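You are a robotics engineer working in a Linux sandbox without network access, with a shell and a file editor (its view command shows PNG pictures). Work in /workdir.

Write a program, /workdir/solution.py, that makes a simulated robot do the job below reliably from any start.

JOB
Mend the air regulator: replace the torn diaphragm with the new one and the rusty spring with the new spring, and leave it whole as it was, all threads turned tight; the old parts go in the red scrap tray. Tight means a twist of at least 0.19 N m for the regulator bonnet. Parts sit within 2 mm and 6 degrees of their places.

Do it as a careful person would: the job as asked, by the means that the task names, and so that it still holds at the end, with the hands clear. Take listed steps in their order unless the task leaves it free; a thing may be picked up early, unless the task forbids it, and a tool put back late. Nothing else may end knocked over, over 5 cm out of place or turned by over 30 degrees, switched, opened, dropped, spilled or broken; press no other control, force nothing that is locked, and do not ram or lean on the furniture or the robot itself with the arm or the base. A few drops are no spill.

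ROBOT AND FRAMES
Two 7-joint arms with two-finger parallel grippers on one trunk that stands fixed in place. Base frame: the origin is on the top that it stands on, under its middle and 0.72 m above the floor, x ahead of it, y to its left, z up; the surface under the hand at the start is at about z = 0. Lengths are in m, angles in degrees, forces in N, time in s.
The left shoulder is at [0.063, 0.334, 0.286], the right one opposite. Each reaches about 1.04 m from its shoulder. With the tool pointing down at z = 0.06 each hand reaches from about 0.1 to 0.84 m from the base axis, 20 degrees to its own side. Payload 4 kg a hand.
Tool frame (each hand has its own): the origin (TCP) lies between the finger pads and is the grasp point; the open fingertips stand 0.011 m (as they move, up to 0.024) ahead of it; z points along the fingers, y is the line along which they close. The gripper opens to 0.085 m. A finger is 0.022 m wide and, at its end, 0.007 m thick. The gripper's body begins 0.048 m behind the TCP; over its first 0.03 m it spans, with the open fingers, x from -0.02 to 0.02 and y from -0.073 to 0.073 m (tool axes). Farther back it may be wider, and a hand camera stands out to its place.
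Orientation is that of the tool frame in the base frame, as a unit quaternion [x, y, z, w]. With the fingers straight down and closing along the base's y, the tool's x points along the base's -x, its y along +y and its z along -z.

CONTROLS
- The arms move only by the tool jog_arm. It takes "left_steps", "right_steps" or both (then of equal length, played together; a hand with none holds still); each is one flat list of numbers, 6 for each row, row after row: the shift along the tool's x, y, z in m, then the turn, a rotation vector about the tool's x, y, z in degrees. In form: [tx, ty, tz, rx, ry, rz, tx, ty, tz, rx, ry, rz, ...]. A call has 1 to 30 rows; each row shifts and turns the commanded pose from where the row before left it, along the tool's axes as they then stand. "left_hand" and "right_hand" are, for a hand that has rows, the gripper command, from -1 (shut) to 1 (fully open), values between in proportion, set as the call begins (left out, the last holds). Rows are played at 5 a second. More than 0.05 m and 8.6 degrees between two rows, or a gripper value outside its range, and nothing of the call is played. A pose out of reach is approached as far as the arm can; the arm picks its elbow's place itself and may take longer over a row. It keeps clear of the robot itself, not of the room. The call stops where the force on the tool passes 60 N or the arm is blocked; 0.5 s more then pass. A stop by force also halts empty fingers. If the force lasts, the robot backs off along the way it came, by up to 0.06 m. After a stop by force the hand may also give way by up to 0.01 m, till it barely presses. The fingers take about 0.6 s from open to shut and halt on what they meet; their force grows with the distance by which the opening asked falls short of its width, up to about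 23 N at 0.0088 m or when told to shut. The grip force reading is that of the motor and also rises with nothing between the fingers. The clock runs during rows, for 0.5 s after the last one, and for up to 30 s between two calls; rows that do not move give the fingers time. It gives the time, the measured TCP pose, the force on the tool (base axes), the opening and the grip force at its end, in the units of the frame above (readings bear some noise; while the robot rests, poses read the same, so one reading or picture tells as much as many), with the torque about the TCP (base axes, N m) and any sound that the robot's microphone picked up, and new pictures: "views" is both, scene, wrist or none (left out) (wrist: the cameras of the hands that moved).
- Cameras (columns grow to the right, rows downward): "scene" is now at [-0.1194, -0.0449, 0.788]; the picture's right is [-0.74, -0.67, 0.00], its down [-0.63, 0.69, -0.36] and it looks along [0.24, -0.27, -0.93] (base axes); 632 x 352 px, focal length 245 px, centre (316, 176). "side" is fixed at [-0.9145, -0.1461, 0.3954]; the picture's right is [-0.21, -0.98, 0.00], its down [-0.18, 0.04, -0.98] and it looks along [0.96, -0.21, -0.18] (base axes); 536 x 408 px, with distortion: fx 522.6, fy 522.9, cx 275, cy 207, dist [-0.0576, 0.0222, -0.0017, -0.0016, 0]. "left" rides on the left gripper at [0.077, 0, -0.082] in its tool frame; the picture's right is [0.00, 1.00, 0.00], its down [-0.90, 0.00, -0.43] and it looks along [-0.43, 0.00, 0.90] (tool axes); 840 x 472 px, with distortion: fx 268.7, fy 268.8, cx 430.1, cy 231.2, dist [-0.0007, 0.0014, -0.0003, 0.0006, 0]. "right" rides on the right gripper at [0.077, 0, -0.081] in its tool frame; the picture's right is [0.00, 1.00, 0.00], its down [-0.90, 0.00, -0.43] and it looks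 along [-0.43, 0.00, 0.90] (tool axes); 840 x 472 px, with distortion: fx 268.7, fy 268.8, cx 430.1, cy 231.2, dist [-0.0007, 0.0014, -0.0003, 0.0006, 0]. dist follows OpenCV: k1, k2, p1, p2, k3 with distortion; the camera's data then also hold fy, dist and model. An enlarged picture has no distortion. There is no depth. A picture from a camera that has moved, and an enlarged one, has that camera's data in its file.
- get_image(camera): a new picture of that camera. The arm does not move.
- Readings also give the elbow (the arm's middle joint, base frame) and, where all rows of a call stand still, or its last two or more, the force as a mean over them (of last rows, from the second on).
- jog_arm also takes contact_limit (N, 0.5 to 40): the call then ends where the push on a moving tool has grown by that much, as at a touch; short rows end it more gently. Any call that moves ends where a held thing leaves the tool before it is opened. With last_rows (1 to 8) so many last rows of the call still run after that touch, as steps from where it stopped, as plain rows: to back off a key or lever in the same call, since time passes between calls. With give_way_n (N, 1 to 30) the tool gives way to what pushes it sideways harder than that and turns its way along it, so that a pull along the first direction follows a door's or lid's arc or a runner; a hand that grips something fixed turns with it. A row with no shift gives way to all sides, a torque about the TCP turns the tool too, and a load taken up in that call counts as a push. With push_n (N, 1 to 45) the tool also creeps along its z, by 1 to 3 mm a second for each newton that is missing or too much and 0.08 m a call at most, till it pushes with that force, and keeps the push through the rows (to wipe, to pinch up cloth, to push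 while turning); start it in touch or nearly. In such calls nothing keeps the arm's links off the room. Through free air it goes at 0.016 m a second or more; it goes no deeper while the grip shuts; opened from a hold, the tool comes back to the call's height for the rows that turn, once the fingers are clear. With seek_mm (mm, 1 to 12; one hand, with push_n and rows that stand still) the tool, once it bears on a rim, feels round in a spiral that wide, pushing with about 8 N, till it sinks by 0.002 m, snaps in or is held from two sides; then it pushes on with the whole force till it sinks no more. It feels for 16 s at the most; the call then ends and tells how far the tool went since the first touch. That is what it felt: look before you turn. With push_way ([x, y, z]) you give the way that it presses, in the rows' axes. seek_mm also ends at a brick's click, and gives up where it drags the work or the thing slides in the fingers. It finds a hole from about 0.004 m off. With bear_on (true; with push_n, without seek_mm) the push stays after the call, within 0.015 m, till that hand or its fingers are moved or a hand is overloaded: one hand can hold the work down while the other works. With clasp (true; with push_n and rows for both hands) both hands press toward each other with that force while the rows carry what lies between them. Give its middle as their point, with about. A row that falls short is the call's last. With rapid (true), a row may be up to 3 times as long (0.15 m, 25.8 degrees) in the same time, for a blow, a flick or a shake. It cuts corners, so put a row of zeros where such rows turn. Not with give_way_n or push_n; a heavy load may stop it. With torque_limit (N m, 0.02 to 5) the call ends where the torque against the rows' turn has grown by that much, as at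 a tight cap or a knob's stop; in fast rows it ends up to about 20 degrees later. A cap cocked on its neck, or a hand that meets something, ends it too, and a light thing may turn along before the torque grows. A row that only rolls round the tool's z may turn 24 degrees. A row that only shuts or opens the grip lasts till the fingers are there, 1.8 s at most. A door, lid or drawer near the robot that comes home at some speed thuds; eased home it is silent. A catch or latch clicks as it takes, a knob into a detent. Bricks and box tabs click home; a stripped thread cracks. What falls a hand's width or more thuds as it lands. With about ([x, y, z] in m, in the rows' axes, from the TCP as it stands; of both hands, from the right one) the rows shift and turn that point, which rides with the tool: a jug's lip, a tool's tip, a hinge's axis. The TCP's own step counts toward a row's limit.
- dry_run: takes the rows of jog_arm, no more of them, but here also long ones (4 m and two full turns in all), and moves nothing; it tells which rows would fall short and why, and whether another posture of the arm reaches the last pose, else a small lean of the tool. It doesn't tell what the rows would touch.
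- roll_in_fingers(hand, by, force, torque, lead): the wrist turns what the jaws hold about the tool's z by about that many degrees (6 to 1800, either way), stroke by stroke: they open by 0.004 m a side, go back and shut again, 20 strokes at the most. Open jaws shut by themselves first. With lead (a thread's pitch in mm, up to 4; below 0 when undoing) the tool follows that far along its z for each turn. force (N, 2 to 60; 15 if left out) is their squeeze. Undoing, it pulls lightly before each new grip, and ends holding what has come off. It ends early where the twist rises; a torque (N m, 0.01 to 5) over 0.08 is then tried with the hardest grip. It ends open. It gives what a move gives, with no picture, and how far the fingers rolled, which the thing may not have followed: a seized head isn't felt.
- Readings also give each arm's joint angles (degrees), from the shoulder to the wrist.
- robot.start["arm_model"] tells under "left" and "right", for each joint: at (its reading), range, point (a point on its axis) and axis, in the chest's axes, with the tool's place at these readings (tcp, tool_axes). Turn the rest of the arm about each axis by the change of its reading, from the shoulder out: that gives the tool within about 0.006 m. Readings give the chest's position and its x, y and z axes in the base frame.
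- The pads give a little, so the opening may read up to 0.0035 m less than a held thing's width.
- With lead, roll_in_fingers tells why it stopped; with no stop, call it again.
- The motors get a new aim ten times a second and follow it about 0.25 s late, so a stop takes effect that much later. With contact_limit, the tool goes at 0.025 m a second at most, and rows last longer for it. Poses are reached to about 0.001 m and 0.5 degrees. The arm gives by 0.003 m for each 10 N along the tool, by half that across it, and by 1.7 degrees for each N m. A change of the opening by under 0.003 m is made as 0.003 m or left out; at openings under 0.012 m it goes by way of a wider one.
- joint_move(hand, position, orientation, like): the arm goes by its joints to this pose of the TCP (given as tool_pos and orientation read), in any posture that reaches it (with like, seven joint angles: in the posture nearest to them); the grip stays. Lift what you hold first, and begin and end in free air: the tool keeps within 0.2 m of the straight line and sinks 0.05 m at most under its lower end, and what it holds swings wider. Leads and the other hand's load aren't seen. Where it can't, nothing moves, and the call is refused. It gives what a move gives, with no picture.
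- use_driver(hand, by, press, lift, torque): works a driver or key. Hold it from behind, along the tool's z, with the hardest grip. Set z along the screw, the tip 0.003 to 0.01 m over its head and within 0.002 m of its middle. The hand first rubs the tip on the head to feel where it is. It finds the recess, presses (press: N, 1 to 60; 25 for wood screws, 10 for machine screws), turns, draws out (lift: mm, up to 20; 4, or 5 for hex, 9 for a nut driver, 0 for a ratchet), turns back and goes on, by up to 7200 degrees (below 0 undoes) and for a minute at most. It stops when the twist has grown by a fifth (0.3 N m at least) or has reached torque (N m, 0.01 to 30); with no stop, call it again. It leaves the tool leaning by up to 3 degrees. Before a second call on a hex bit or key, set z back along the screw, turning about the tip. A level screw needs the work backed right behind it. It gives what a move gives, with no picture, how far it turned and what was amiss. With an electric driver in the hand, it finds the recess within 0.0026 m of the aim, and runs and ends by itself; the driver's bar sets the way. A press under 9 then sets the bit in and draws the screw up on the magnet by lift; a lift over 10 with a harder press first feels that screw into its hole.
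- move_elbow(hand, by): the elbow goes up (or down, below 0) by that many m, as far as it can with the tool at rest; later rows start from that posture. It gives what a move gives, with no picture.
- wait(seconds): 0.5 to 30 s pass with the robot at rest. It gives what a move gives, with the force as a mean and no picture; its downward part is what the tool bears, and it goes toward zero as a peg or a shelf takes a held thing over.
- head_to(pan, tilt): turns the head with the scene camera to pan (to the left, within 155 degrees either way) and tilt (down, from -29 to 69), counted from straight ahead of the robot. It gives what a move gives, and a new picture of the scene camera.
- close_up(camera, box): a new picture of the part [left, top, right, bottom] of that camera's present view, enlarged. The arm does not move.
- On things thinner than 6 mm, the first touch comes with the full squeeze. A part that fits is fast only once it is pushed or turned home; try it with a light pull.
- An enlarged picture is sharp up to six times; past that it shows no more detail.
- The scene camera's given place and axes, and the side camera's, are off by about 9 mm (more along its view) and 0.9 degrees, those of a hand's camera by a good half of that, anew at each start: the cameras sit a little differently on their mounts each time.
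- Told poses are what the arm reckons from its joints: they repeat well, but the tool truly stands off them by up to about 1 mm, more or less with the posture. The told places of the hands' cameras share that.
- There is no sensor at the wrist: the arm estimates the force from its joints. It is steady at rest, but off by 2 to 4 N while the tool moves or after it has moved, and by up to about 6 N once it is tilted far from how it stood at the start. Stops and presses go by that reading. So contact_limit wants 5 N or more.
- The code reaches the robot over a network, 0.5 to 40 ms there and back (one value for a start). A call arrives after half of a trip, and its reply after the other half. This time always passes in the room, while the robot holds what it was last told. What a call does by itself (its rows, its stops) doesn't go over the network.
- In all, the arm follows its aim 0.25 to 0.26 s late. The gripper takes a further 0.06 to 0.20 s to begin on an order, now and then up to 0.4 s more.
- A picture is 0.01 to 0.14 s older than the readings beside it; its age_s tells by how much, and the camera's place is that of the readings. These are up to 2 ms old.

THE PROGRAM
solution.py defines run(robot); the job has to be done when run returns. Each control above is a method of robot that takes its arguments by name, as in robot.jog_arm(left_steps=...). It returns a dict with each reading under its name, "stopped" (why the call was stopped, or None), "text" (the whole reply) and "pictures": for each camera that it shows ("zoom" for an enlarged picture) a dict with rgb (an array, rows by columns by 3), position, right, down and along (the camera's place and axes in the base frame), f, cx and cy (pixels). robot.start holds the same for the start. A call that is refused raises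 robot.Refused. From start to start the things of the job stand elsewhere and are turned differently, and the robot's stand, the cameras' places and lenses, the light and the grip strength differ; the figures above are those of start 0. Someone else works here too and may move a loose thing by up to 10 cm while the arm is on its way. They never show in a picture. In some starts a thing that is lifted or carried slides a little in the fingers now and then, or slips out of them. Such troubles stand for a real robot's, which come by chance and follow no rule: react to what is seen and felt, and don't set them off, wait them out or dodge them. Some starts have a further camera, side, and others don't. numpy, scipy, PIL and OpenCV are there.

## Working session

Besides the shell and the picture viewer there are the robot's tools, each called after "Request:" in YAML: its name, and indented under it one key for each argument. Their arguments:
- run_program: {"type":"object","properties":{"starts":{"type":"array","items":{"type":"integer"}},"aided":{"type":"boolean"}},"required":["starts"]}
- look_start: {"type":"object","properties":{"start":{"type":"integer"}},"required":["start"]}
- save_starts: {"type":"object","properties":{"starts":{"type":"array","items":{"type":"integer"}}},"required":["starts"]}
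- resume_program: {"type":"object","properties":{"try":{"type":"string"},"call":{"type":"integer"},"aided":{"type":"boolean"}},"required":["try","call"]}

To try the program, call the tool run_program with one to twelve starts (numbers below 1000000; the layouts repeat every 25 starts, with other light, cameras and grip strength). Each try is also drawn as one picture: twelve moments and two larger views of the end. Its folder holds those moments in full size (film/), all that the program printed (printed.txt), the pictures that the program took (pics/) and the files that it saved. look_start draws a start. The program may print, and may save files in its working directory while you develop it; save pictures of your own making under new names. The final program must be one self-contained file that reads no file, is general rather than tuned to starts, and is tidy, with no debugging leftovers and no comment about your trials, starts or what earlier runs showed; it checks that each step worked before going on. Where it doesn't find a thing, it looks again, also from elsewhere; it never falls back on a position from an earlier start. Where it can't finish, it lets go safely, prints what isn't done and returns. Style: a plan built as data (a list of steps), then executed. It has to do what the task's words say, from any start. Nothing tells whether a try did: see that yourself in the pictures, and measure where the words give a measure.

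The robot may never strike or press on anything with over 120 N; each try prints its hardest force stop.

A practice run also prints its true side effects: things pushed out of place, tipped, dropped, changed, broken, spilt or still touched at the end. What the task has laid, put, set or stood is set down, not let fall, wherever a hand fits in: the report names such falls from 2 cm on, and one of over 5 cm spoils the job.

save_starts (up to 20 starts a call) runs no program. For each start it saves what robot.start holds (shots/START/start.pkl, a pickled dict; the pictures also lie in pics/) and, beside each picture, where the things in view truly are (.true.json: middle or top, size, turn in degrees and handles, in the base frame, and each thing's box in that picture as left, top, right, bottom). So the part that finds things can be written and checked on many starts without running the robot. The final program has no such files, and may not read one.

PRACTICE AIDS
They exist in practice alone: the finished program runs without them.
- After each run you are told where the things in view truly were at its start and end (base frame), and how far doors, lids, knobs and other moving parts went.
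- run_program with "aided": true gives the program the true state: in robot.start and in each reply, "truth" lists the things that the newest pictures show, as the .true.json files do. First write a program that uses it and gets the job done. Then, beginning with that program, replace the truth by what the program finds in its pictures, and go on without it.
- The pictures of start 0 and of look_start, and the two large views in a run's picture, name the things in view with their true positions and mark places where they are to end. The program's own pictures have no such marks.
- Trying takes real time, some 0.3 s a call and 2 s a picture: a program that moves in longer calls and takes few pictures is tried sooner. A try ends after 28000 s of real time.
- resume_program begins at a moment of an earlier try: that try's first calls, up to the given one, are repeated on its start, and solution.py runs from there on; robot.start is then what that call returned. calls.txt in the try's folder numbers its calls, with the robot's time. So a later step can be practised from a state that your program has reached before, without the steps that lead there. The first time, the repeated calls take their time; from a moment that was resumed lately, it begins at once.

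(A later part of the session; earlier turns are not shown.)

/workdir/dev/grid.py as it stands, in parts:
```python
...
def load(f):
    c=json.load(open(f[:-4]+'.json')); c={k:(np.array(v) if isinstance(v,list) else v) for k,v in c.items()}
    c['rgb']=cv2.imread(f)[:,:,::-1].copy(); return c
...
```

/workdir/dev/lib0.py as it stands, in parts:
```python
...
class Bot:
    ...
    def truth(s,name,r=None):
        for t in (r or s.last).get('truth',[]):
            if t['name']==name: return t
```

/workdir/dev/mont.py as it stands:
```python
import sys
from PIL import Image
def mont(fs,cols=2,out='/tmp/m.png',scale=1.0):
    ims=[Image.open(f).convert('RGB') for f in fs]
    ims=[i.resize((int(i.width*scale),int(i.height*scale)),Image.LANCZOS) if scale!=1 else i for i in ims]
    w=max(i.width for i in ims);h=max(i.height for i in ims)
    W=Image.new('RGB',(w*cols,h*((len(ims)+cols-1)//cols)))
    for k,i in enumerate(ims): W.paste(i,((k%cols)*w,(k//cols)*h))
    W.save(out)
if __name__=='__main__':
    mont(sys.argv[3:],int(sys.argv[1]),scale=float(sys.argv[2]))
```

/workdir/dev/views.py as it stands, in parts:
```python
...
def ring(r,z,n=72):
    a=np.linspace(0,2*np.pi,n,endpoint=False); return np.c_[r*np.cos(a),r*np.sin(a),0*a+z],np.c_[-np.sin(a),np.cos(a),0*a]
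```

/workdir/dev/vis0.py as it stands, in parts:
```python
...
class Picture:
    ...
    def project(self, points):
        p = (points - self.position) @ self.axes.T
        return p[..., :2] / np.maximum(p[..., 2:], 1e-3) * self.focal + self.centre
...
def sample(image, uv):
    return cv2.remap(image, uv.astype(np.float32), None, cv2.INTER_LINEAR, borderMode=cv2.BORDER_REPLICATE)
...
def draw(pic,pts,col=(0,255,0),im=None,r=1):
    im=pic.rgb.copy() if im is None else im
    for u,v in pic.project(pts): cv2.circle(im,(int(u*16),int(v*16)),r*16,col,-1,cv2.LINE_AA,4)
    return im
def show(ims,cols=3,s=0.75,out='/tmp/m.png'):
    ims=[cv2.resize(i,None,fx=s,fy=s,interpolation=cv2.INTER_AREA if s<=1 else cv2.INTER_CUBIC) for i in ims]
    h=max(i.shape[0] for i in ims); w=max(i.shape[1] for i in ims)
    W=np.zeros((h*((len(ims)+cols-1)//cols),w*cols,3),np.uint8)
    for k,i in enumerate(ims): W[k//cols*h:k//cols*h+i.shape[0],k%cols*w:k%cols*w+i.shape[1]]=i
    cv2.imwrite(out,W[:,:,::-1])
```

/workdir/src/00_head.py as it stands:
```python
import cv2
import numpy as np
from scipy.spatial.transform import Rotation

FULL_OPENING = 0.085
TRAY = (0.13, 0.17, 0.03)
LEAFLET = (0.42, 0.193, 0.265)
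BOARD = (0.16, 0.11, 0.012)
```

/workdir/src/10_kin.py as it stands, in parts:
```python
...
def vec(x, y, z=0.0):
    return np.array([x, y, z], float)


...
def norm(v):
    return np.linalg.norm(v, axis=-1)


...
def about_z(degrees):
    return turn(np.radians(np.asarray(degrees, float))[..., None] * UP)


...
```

View /tmp/m.png

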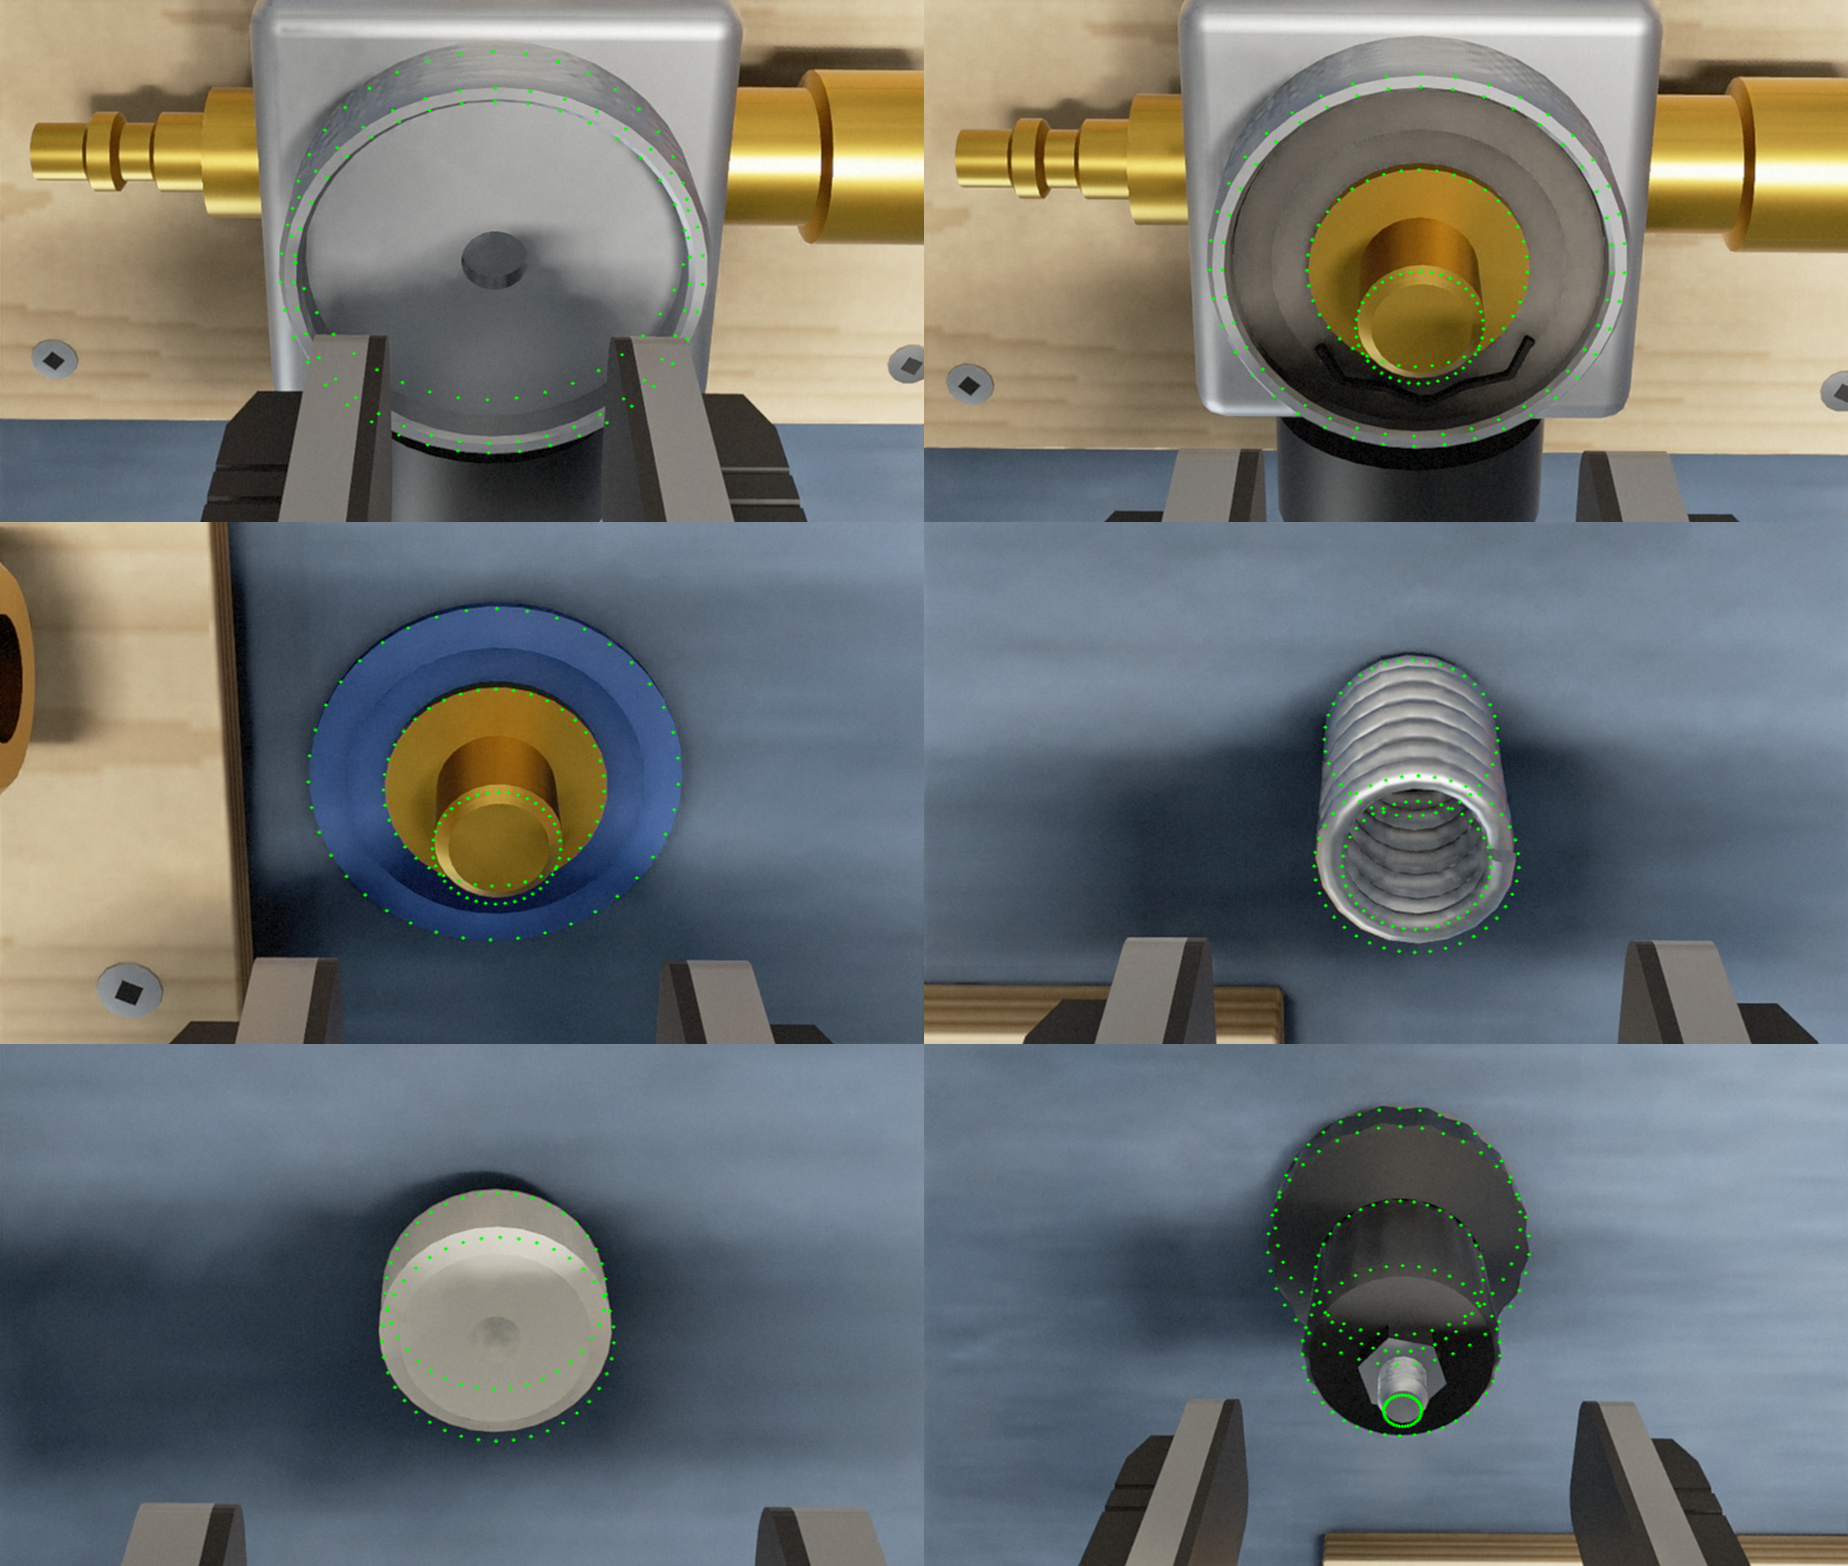

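```bash
cd /workdir && cat > dev/truth.py <<'E'
import json,glob,pickle,numpy as np
def truth_of(s):
    d={}
    for f in sorted(glob.glob(f'shots/{s}/pics/*.true.json')):
        t=json.load(open(f)); t=t if isinstance(t,list) else t.get('things',t)
        for x in t: d[x['name']]=x
    for x in pickle.load(open(f'data/survey{s}.pkl','rb'))['truth']: d[x['name']]=x
    return {k:(np.array([*(x.get('centre') or x.get('top'))[:2],0.]),x.get('yaw',0)) for k,x in d.items()}
E
cat > /tmp/a.py <<'E'
exec(open('dev/vis0.py').read()); exec(open('dev/truth.py').read())
def chroma(rgb):
    l=np.log(rgb.astype(np.float32)+8); return np.dstack([l[...,0]-l[...,1],l[...,2]-l[...,1]])
ims=[]
for s in range(25):
    d=pickle.load(open(f'data/survey{s}.pkl','rb')); T=truth_of(s); pic=Picture(d['head']); c=chroma(cv2.GaussianBlur(pic.rgb,(0,0),1)); g=pic.rgb.mean(2)
    blue=(c[...,1]-c[...,0])>0.3
    def at(P): uv=pic.project(np.array(P))[None]; return np.median(sample(c,uv)[0],0),np.median(sample(g.astype(np.float32),uv))
    R,yaw=T['regulator bonnet']
    b=at(R+np.array([[x,y,.012] for x in(-.04,.04) for y in (-.045,.045)])@about_z(yaw).T); t=at([T['scrap'][0]])
    st=pickle.load(open(f'shots/{s}/start.pkl','rb')); w=[]
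    for h in ('left','right'):
        cw=chroma(cv2.GaussianBlur(st['pictures'][h]['rgb'],(0,0),1)); bw=(cw[...,1]-cw[...,0])>0.3; w.append(np.median(cw[bw],0).round(2) if bw.sum()>3000 else None)
    print(s,'bench',np.median(c[blue],0).round(2),np.median(g[blue]).round(),'board',b[0].round(2),b[1].round(),'tray',t[0].round(2),t[1].round(),w, 'L' if 'regulator leaflet' in T else '')
    if s in (0,1,3,7,12,17,10,21,5): ims.append(cv2.applyColorMap(np.clip((c[...,1]-c[...,0]+0.1)*300,0,255).astype(np.uint8),cv2.COLORMAP_TURBO)[:,:,::-1])
show(ims,3,1)
E
python3 /tmp/a.py
```

```text
0 bench [-0.17  0.19] 86.0 board [ 0.1  -0.16] 164.0 tray [ 0.94 -0.19] 105.0 [array([-0.23,  0.21], dtype=float32), array([-0.17,  0.18], dtype=float32)] L
1 bench [-0.18  0.21] 87.0 board [-0.01  0.06] 114.0 tray [ 0.86 -0.14] 124.0 [None, array([-0.2 ,  0.23], dtype=float32)] 
2 bench [-0.23  0.24] 96.0 board [ 0.02 -0.07] 149.0 tray [ 1.01 -0.13] 104.0 [array([-0.26,  0.26], dtype=float32), array([-0.21,  0.23], dtype=float32)] L
3 bench [-0.16  0.2 ] 47.0 board [ 0.16 -0.21] 190.0 tray [ 0.7  -0.18] 137.0 [array([-0.17,  0.18], dtype=float32), array([-0.18,  0.17], dtype=float32)] L
4 bench [-0.18  0.17] 68.0 board [ 0.12 -0.24] 189.0 tray [ 0.8  -0.23] 127.0 [array([-0.18,  0.17], dtype=float32), array([-0.19,  0.16], dtype=float32)] 
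5 bench [-0.17  0.19] 66.0 board [ 0.08 -0.17] 153.0 tray [ 1.   -0.24] 105.0 [array([-0.16,  0.18], dtype=float32), array([-0.17,  0.18], dtype=float32)] L
6 bench [-0.22  0.23] 96.0 board [ 0.01 -0.09] 193.0 tray [ 0.81 -0.16] 116.0 [array([-0.17,  0.18], dtype=float32), array([-0.17,  0.2 ], dtype=float32)] L
7 bench [-0.21  0.2 ] 74.0 board [ 0.06 -0.17] 162.0 tray [ 0.94 -0.16] 73.0 [array([-0.18,  0.18], dtype=float32), array([-0.22,  0.19], dtype=float32)] 
8 bench [-0.15  0.2 ] 85.0 board [ 0.11 -0.17] 185.0 tray [ 0.82 -0.15] 120.0 [array([-0.17,  0.2 ], dtype=float32), array([-0.2 ,  0.25], dtype=float32)] 
9 bench [-0.18  0.2 ] 94.0 board [-0.03  0.01] 149.0 tray [ 0.76 -0.13] 127.0 [array([-0.19,  0.24], dtype=float32), array([-0.18,  0.23], dtype=float32)] 
10 bench [-0.23  0.23] 100.0 board [ 0.01 -0.1 ] 216.0 tray [ 0.87 -0.15] 114.0 [array([-0.16,  0.19], dtype=float32), array([-0.17,  0.19], dtype=float32)] L
11 bench [-0.2   0.18] 75.0 board [ 0.07 -0.2 ] 169.0 tray [ 0.88 -0.19] 103.0 [None, array([-0.2 ,  0.19], dtype=float32)] 
12 bench [-0.24  0.26] 112.0 board [ 0.05 -0.09] 203.0 tray [ 0.74 -0.06] 129.0 [None, array([-0.23,  0.23], dtype=float32)] 
13 bench [-0.22  0.27] 111.0 board [ 0.05 -0.06] 220.0 tray [ 0.82 -0.07] 143.0 [array([-0.24,  0.29], dtype=float32), array([-0.22,  0.28], dtype=float32)] L
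14 bench [-0.29  0.35] 94.0 board [-0.13  0.17] 124.0 tray [0.88 0.01] 120.0 [array([-0.32,  0.32], dtype=float32), array([-0.23,  0.29], dtype=float32)] L
15 bench [-0.16  0.19] 66.0 board [ 0.06 -0.1 ] 129.0 tray [ 0.9  -0.24] 124.0 [array([-0.17,  0.2 ], dtype=float32), array([-0.16,  0.17], dtype=float32)] L
16 bench [-0.19  0.19] 87.0 board [ 0.1  -0.21] 200.0 tray [ 0.01 -0.  ] 220.0 [array([-0.18,  0.16], dtype=float32), array([-0.23,  0.2 ], dtype=float32)] 
17 bench [-0.22  0.23] 85.0 board [ 0.02 -0.08] 129.0 tray [ 0.8  -0.14] 106.0 [array([-0.2 ,  0.19], dtype=float32), array([-0.18,  0.18], dtype=float32)] L
18 bench [-0.19  0.19] 83.0 board [ 0.01 -0.07] 132.0 tray [ 0.58 -0.16] 123.0 [None, array([-0.18,  0.21], dtype=float32)] 
19 bench [-0.25  0.3 ] 93.0 board [ 0.03 -0.08] 196.0 tray [ 0.66 -0.02] 134.0 [None, array([-0.21,  0.28], dtype=float32)] 
20 bench [-0.23  0.25] 102.0 board [ 0.02 -0.05] 157.0 tray [ 0.67 -0.08] 145.0 [array([-0.22,  0.24], dtype=float32), array([-0.2 ,  0.22], dtype=float32)] 
21 bench [-0.22  0.21] 91.0 board [-0.08  0.05] 81.0 tray [ 0.91 -0.14] 110.0 [None, array([-0.24,  0.2 ], dtype=float32)] 
22 bench [-0.21  0.17] 85.0 board [ 0.05 -0.16] 199.0 tray [ 0.75 -0.2 ] 127.0 [array([-0.2 ,  0.17], dtype=float32), array([-0.19,  0.16], dtype=float32)] 
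23 bench [-0.19  0.25] 68.0 board [ 0.06 -0.04] 119.0 tray [ 1.08 -0.14] 88.0 [array([-0.23,  0.27], dtype=float32), array([-0.16,  0.23], dtype=float32)] L
24 bench [-0.22  0.23] 98.0 board [ 0.05 -0.11] 186.0 tray [ 0.84 -0.1 ] 114.0 [array([-0.13,  0.21], dtype=float32), array([-0.26,  0.26], dtype=float32)] L
```

View /tmp/m.png

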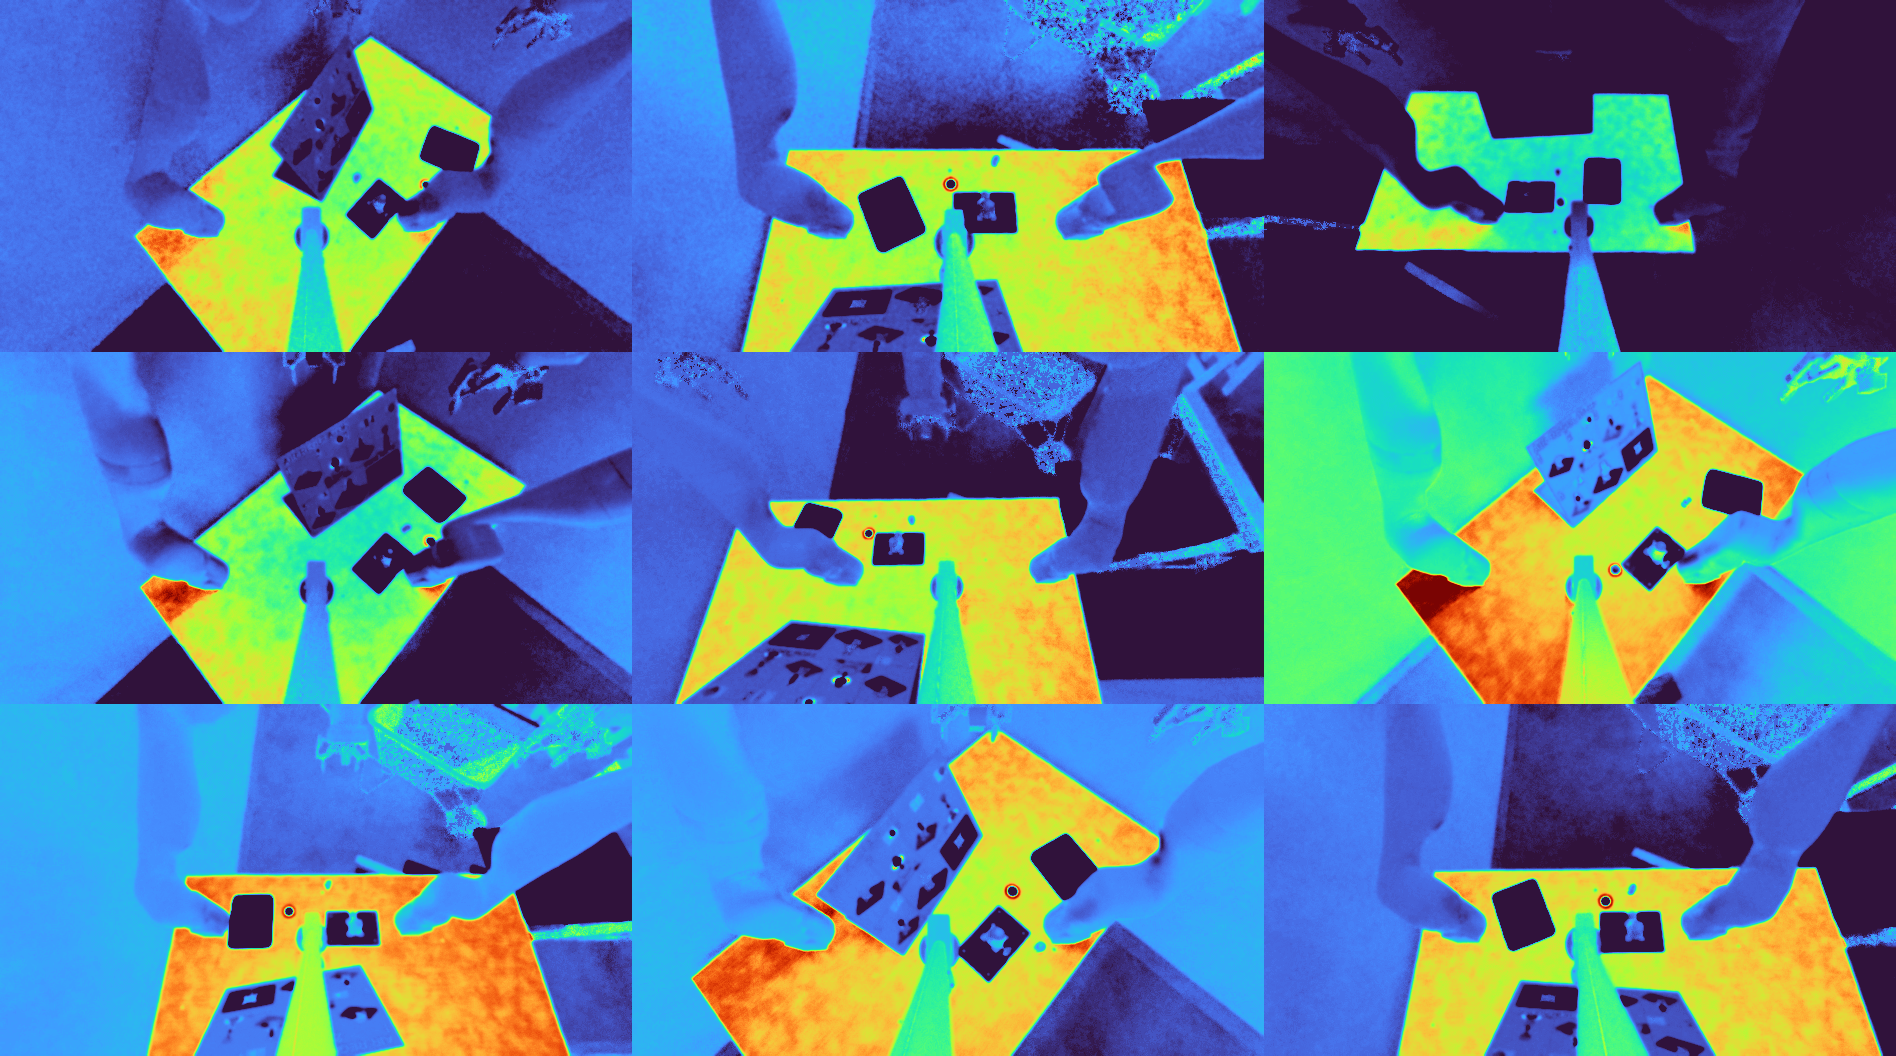

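```bash
cd /workdir && cat > /tmp/a.py <<'E'
exec(open('dev/views.py').read())
# board, block and mast sizes from calibrated full wrist pictures
def lift(pic,uv,z):
    ray=np.r_[(np.array(uv)-pic.centre)/pic.focal,1]@pic.axes; return pic.position+ray*(z-pic.position[2])/ray[2]
def rect(c,l,w,z): return np.array([[x,y,z] for x in np.linspace(-l/2,l/2,15) for y in np.linspace(-w/2,w/2,15) if abs(x)>l/2-1e-6 or abs(y)>w/2-1e-6])+c
P=vec(.12,.185); ims=[]
for i in (1,8):
    pic=V[i]['full']; im=draw(pic,rect(P,.11,.16,.012)); im=draw(pic,rect(P,.056,.056,.056),(255,0,0),im)
    im=draw(pic,rect(vec(-.012,0),.17,.056,.1),(255,255,0),im); im=draw(pic,ring(.046,.05)[0],(255,255,0),im); im=draw(pic,ring(.046,.0)[0]+vec(.063,.334),(255,255,0),im);im=draw(pic,ring(.046,.1)[0]+vec(.063,.334),(255,255,0),im)
    ims.append(im)
show(ims,1,1.7)
E
python3 /tmp/a.py
```

```text
(no output)
```

View /tmp/m.png

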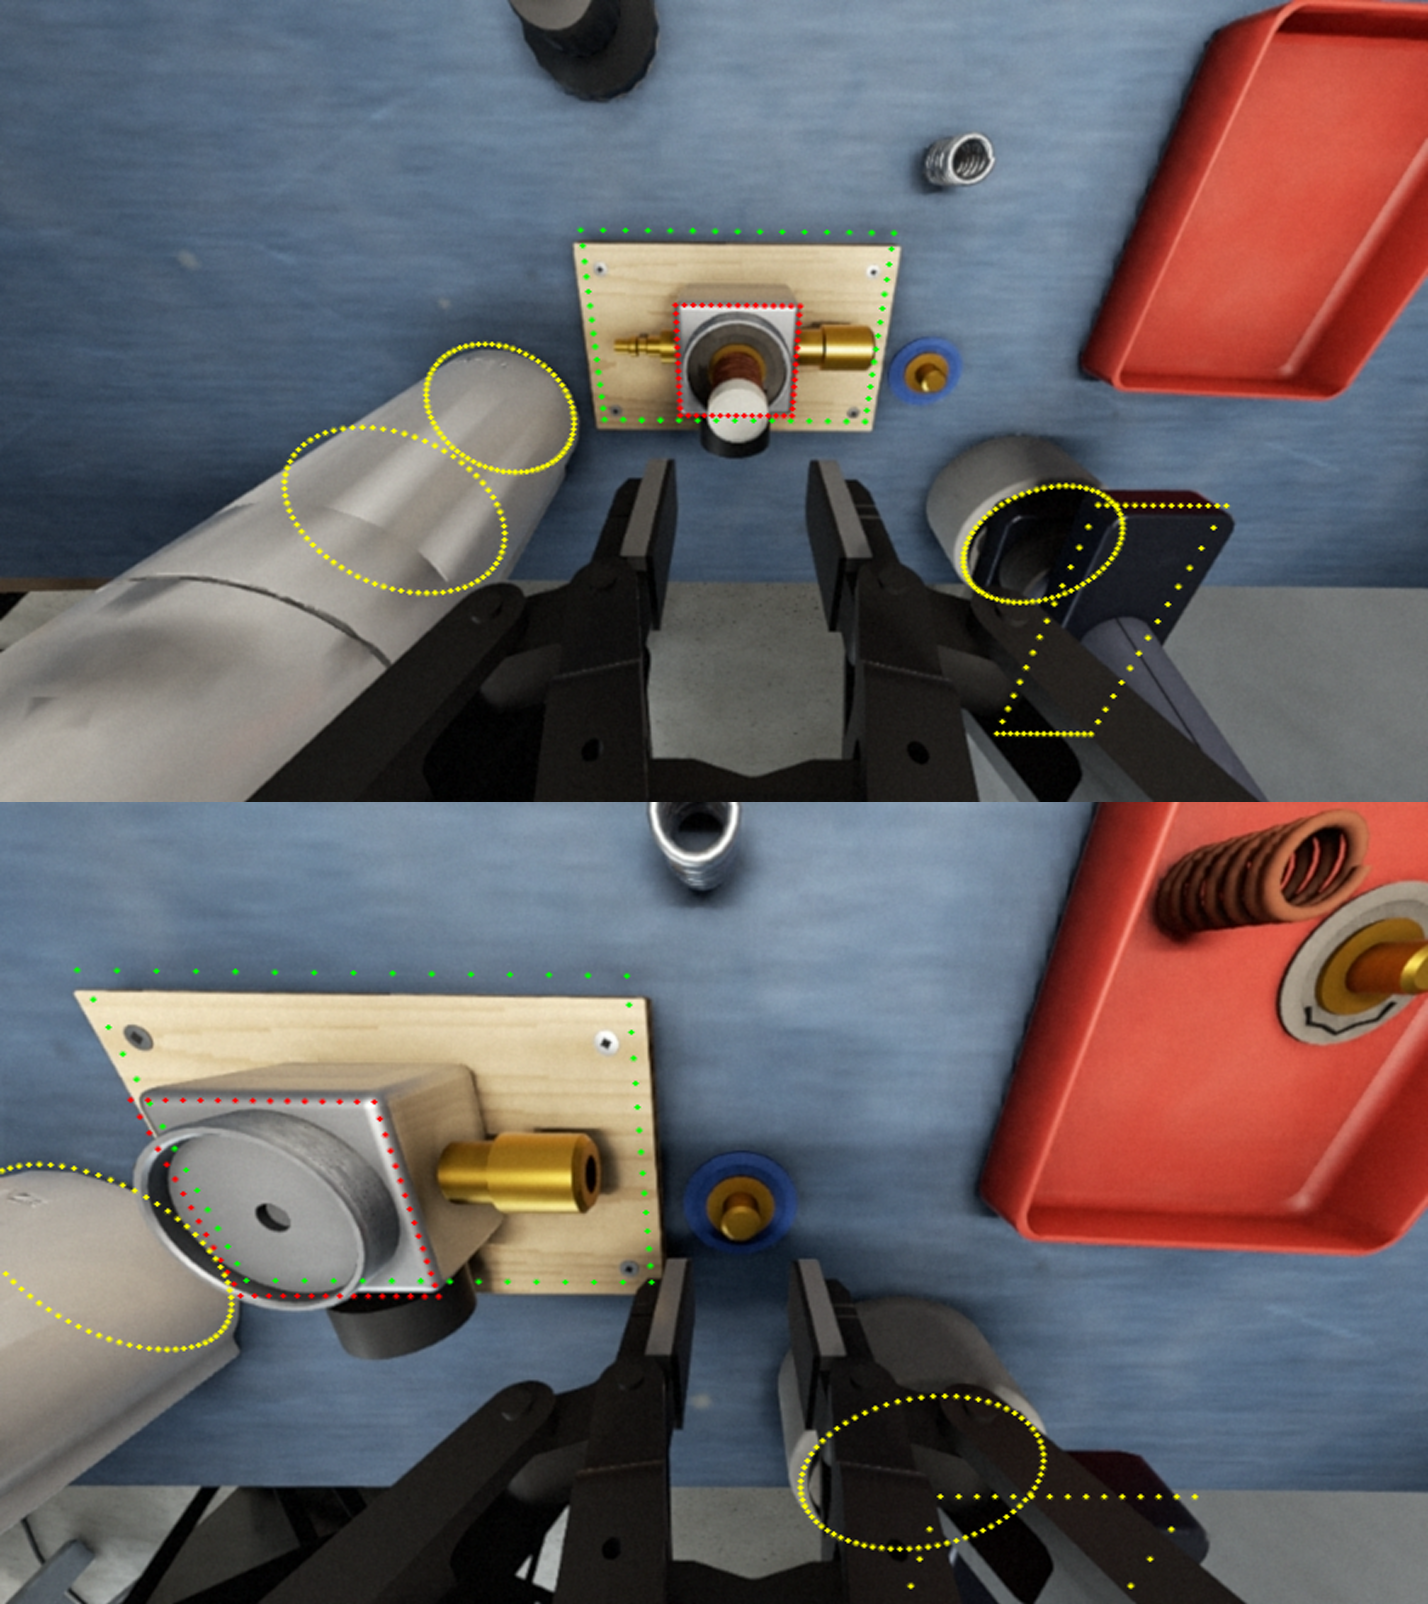

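```bash
cd /workdir && cat > /tmp/a.py <<'E'
exec(open('dev/views.py').read())
def tri(a,b):
    A=[];B=[]
    for pic,uv in ((V[1]['full'],np.array(a)/1.7),(V[8]['full'],(np.array(b)-[0,802])/1.7)):
        d=np.r_[(uv-.2-pic.centre)/pic.focal,1]@pic.axes; d/=norm(d); Pm=np.eye(3)-np.outer(d,d); A.append(Pm); B.append(Pm@pic.position)
    return np.linalg.lstsq(np.vstack(A),np.concatenate(B),rcond=None)[0]
P=vec(.12,.185)
for n,a,b in (('c1',(573,242),(75,991)),('c2',(901,247),(648,998)),('c3',(872,431),(662,1294)),('screw',(873,271),(606,1043)),('screw',(599,269),(138,1037)),('screw',(853,413),(629,1268)),('gauge',(735,457),(385,1358)),('fit',(875,348),(590,1170))): print(n,tri(a,b)-P)
def lift(pic,uv,z):
    ray=np.r_[(np.array(uv)/1.7-pic.centre)/pic.focal,1]@pic.axes; return pic.position+ray*(z-pic.position[2])/ray[2]
for z in (.09,.1,.11): print(z,[lift(V[1]['full'],u,z) for u in ((1115,504),(1228,508))],[lift(V[8]['full'],(u[0],u[1]-802),z) for u in ((1205,1530),)])
E
python3 /tmp/a.py; ls runs/014_start7/pics; python3 dev/mont.py 2 1 $(ls runs/014_start7/pics/*zoom.png | tail -2)
```

```text
c1 [0.049  0.0846 0.0116]
c2 [ 0.0483 -0.0856  0.0106]
c3 [-0.06   -0.0845  0.0141]
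screw [ 0.0358 -0.0721  0.0126]
screw [0.0359 0.0726 0.0121]
screw [-0.0487 -0.0719  0.0123]
gauge [-0.0567 -0.0001  0.0506]
fit [ 0.0031 -0.0703  0.0388]
0.09 [array([0.0652, 0.0098, 0.09  ]), array([ 0.0633, -0.0435,  0.09  ])] [array([ 0.0417, -0.0543,  0.09  ])]
0.1 [array([0.0732, 0.0204, 0.1   ]), array([ 0.0715, -0.0297,  0.1   ])] [array([ 0.0603, -0.0362,  0.1   ])]
0.11 [array([0.0812, 0.031 , 0.11  ]), array([ 0.0796, -0.0159,  0.11  ])] [array([ 0.0789, -0.0182,  0.11  ])]
000_left.json
000_left.png
000_right.json
000_right.png
000_scene.json
000_scene.png
000_side.json
000_side.png
004_side.json
004_side.png
005_zoom.json
005_zoom.png
007_side.json
007_side.png
008_zoom.json
008_zoom.png
010_side.json
010_side.png
011_zoom.json
011_zoom.png
012_side.json
012_side.png
013_zoom.json
013_zoom.png
016_side.json
016_side.png
017_zoom.json
017_zoom.png
018_scene.json
018_scene.png
019_zoom.json
019_zoom.png
```

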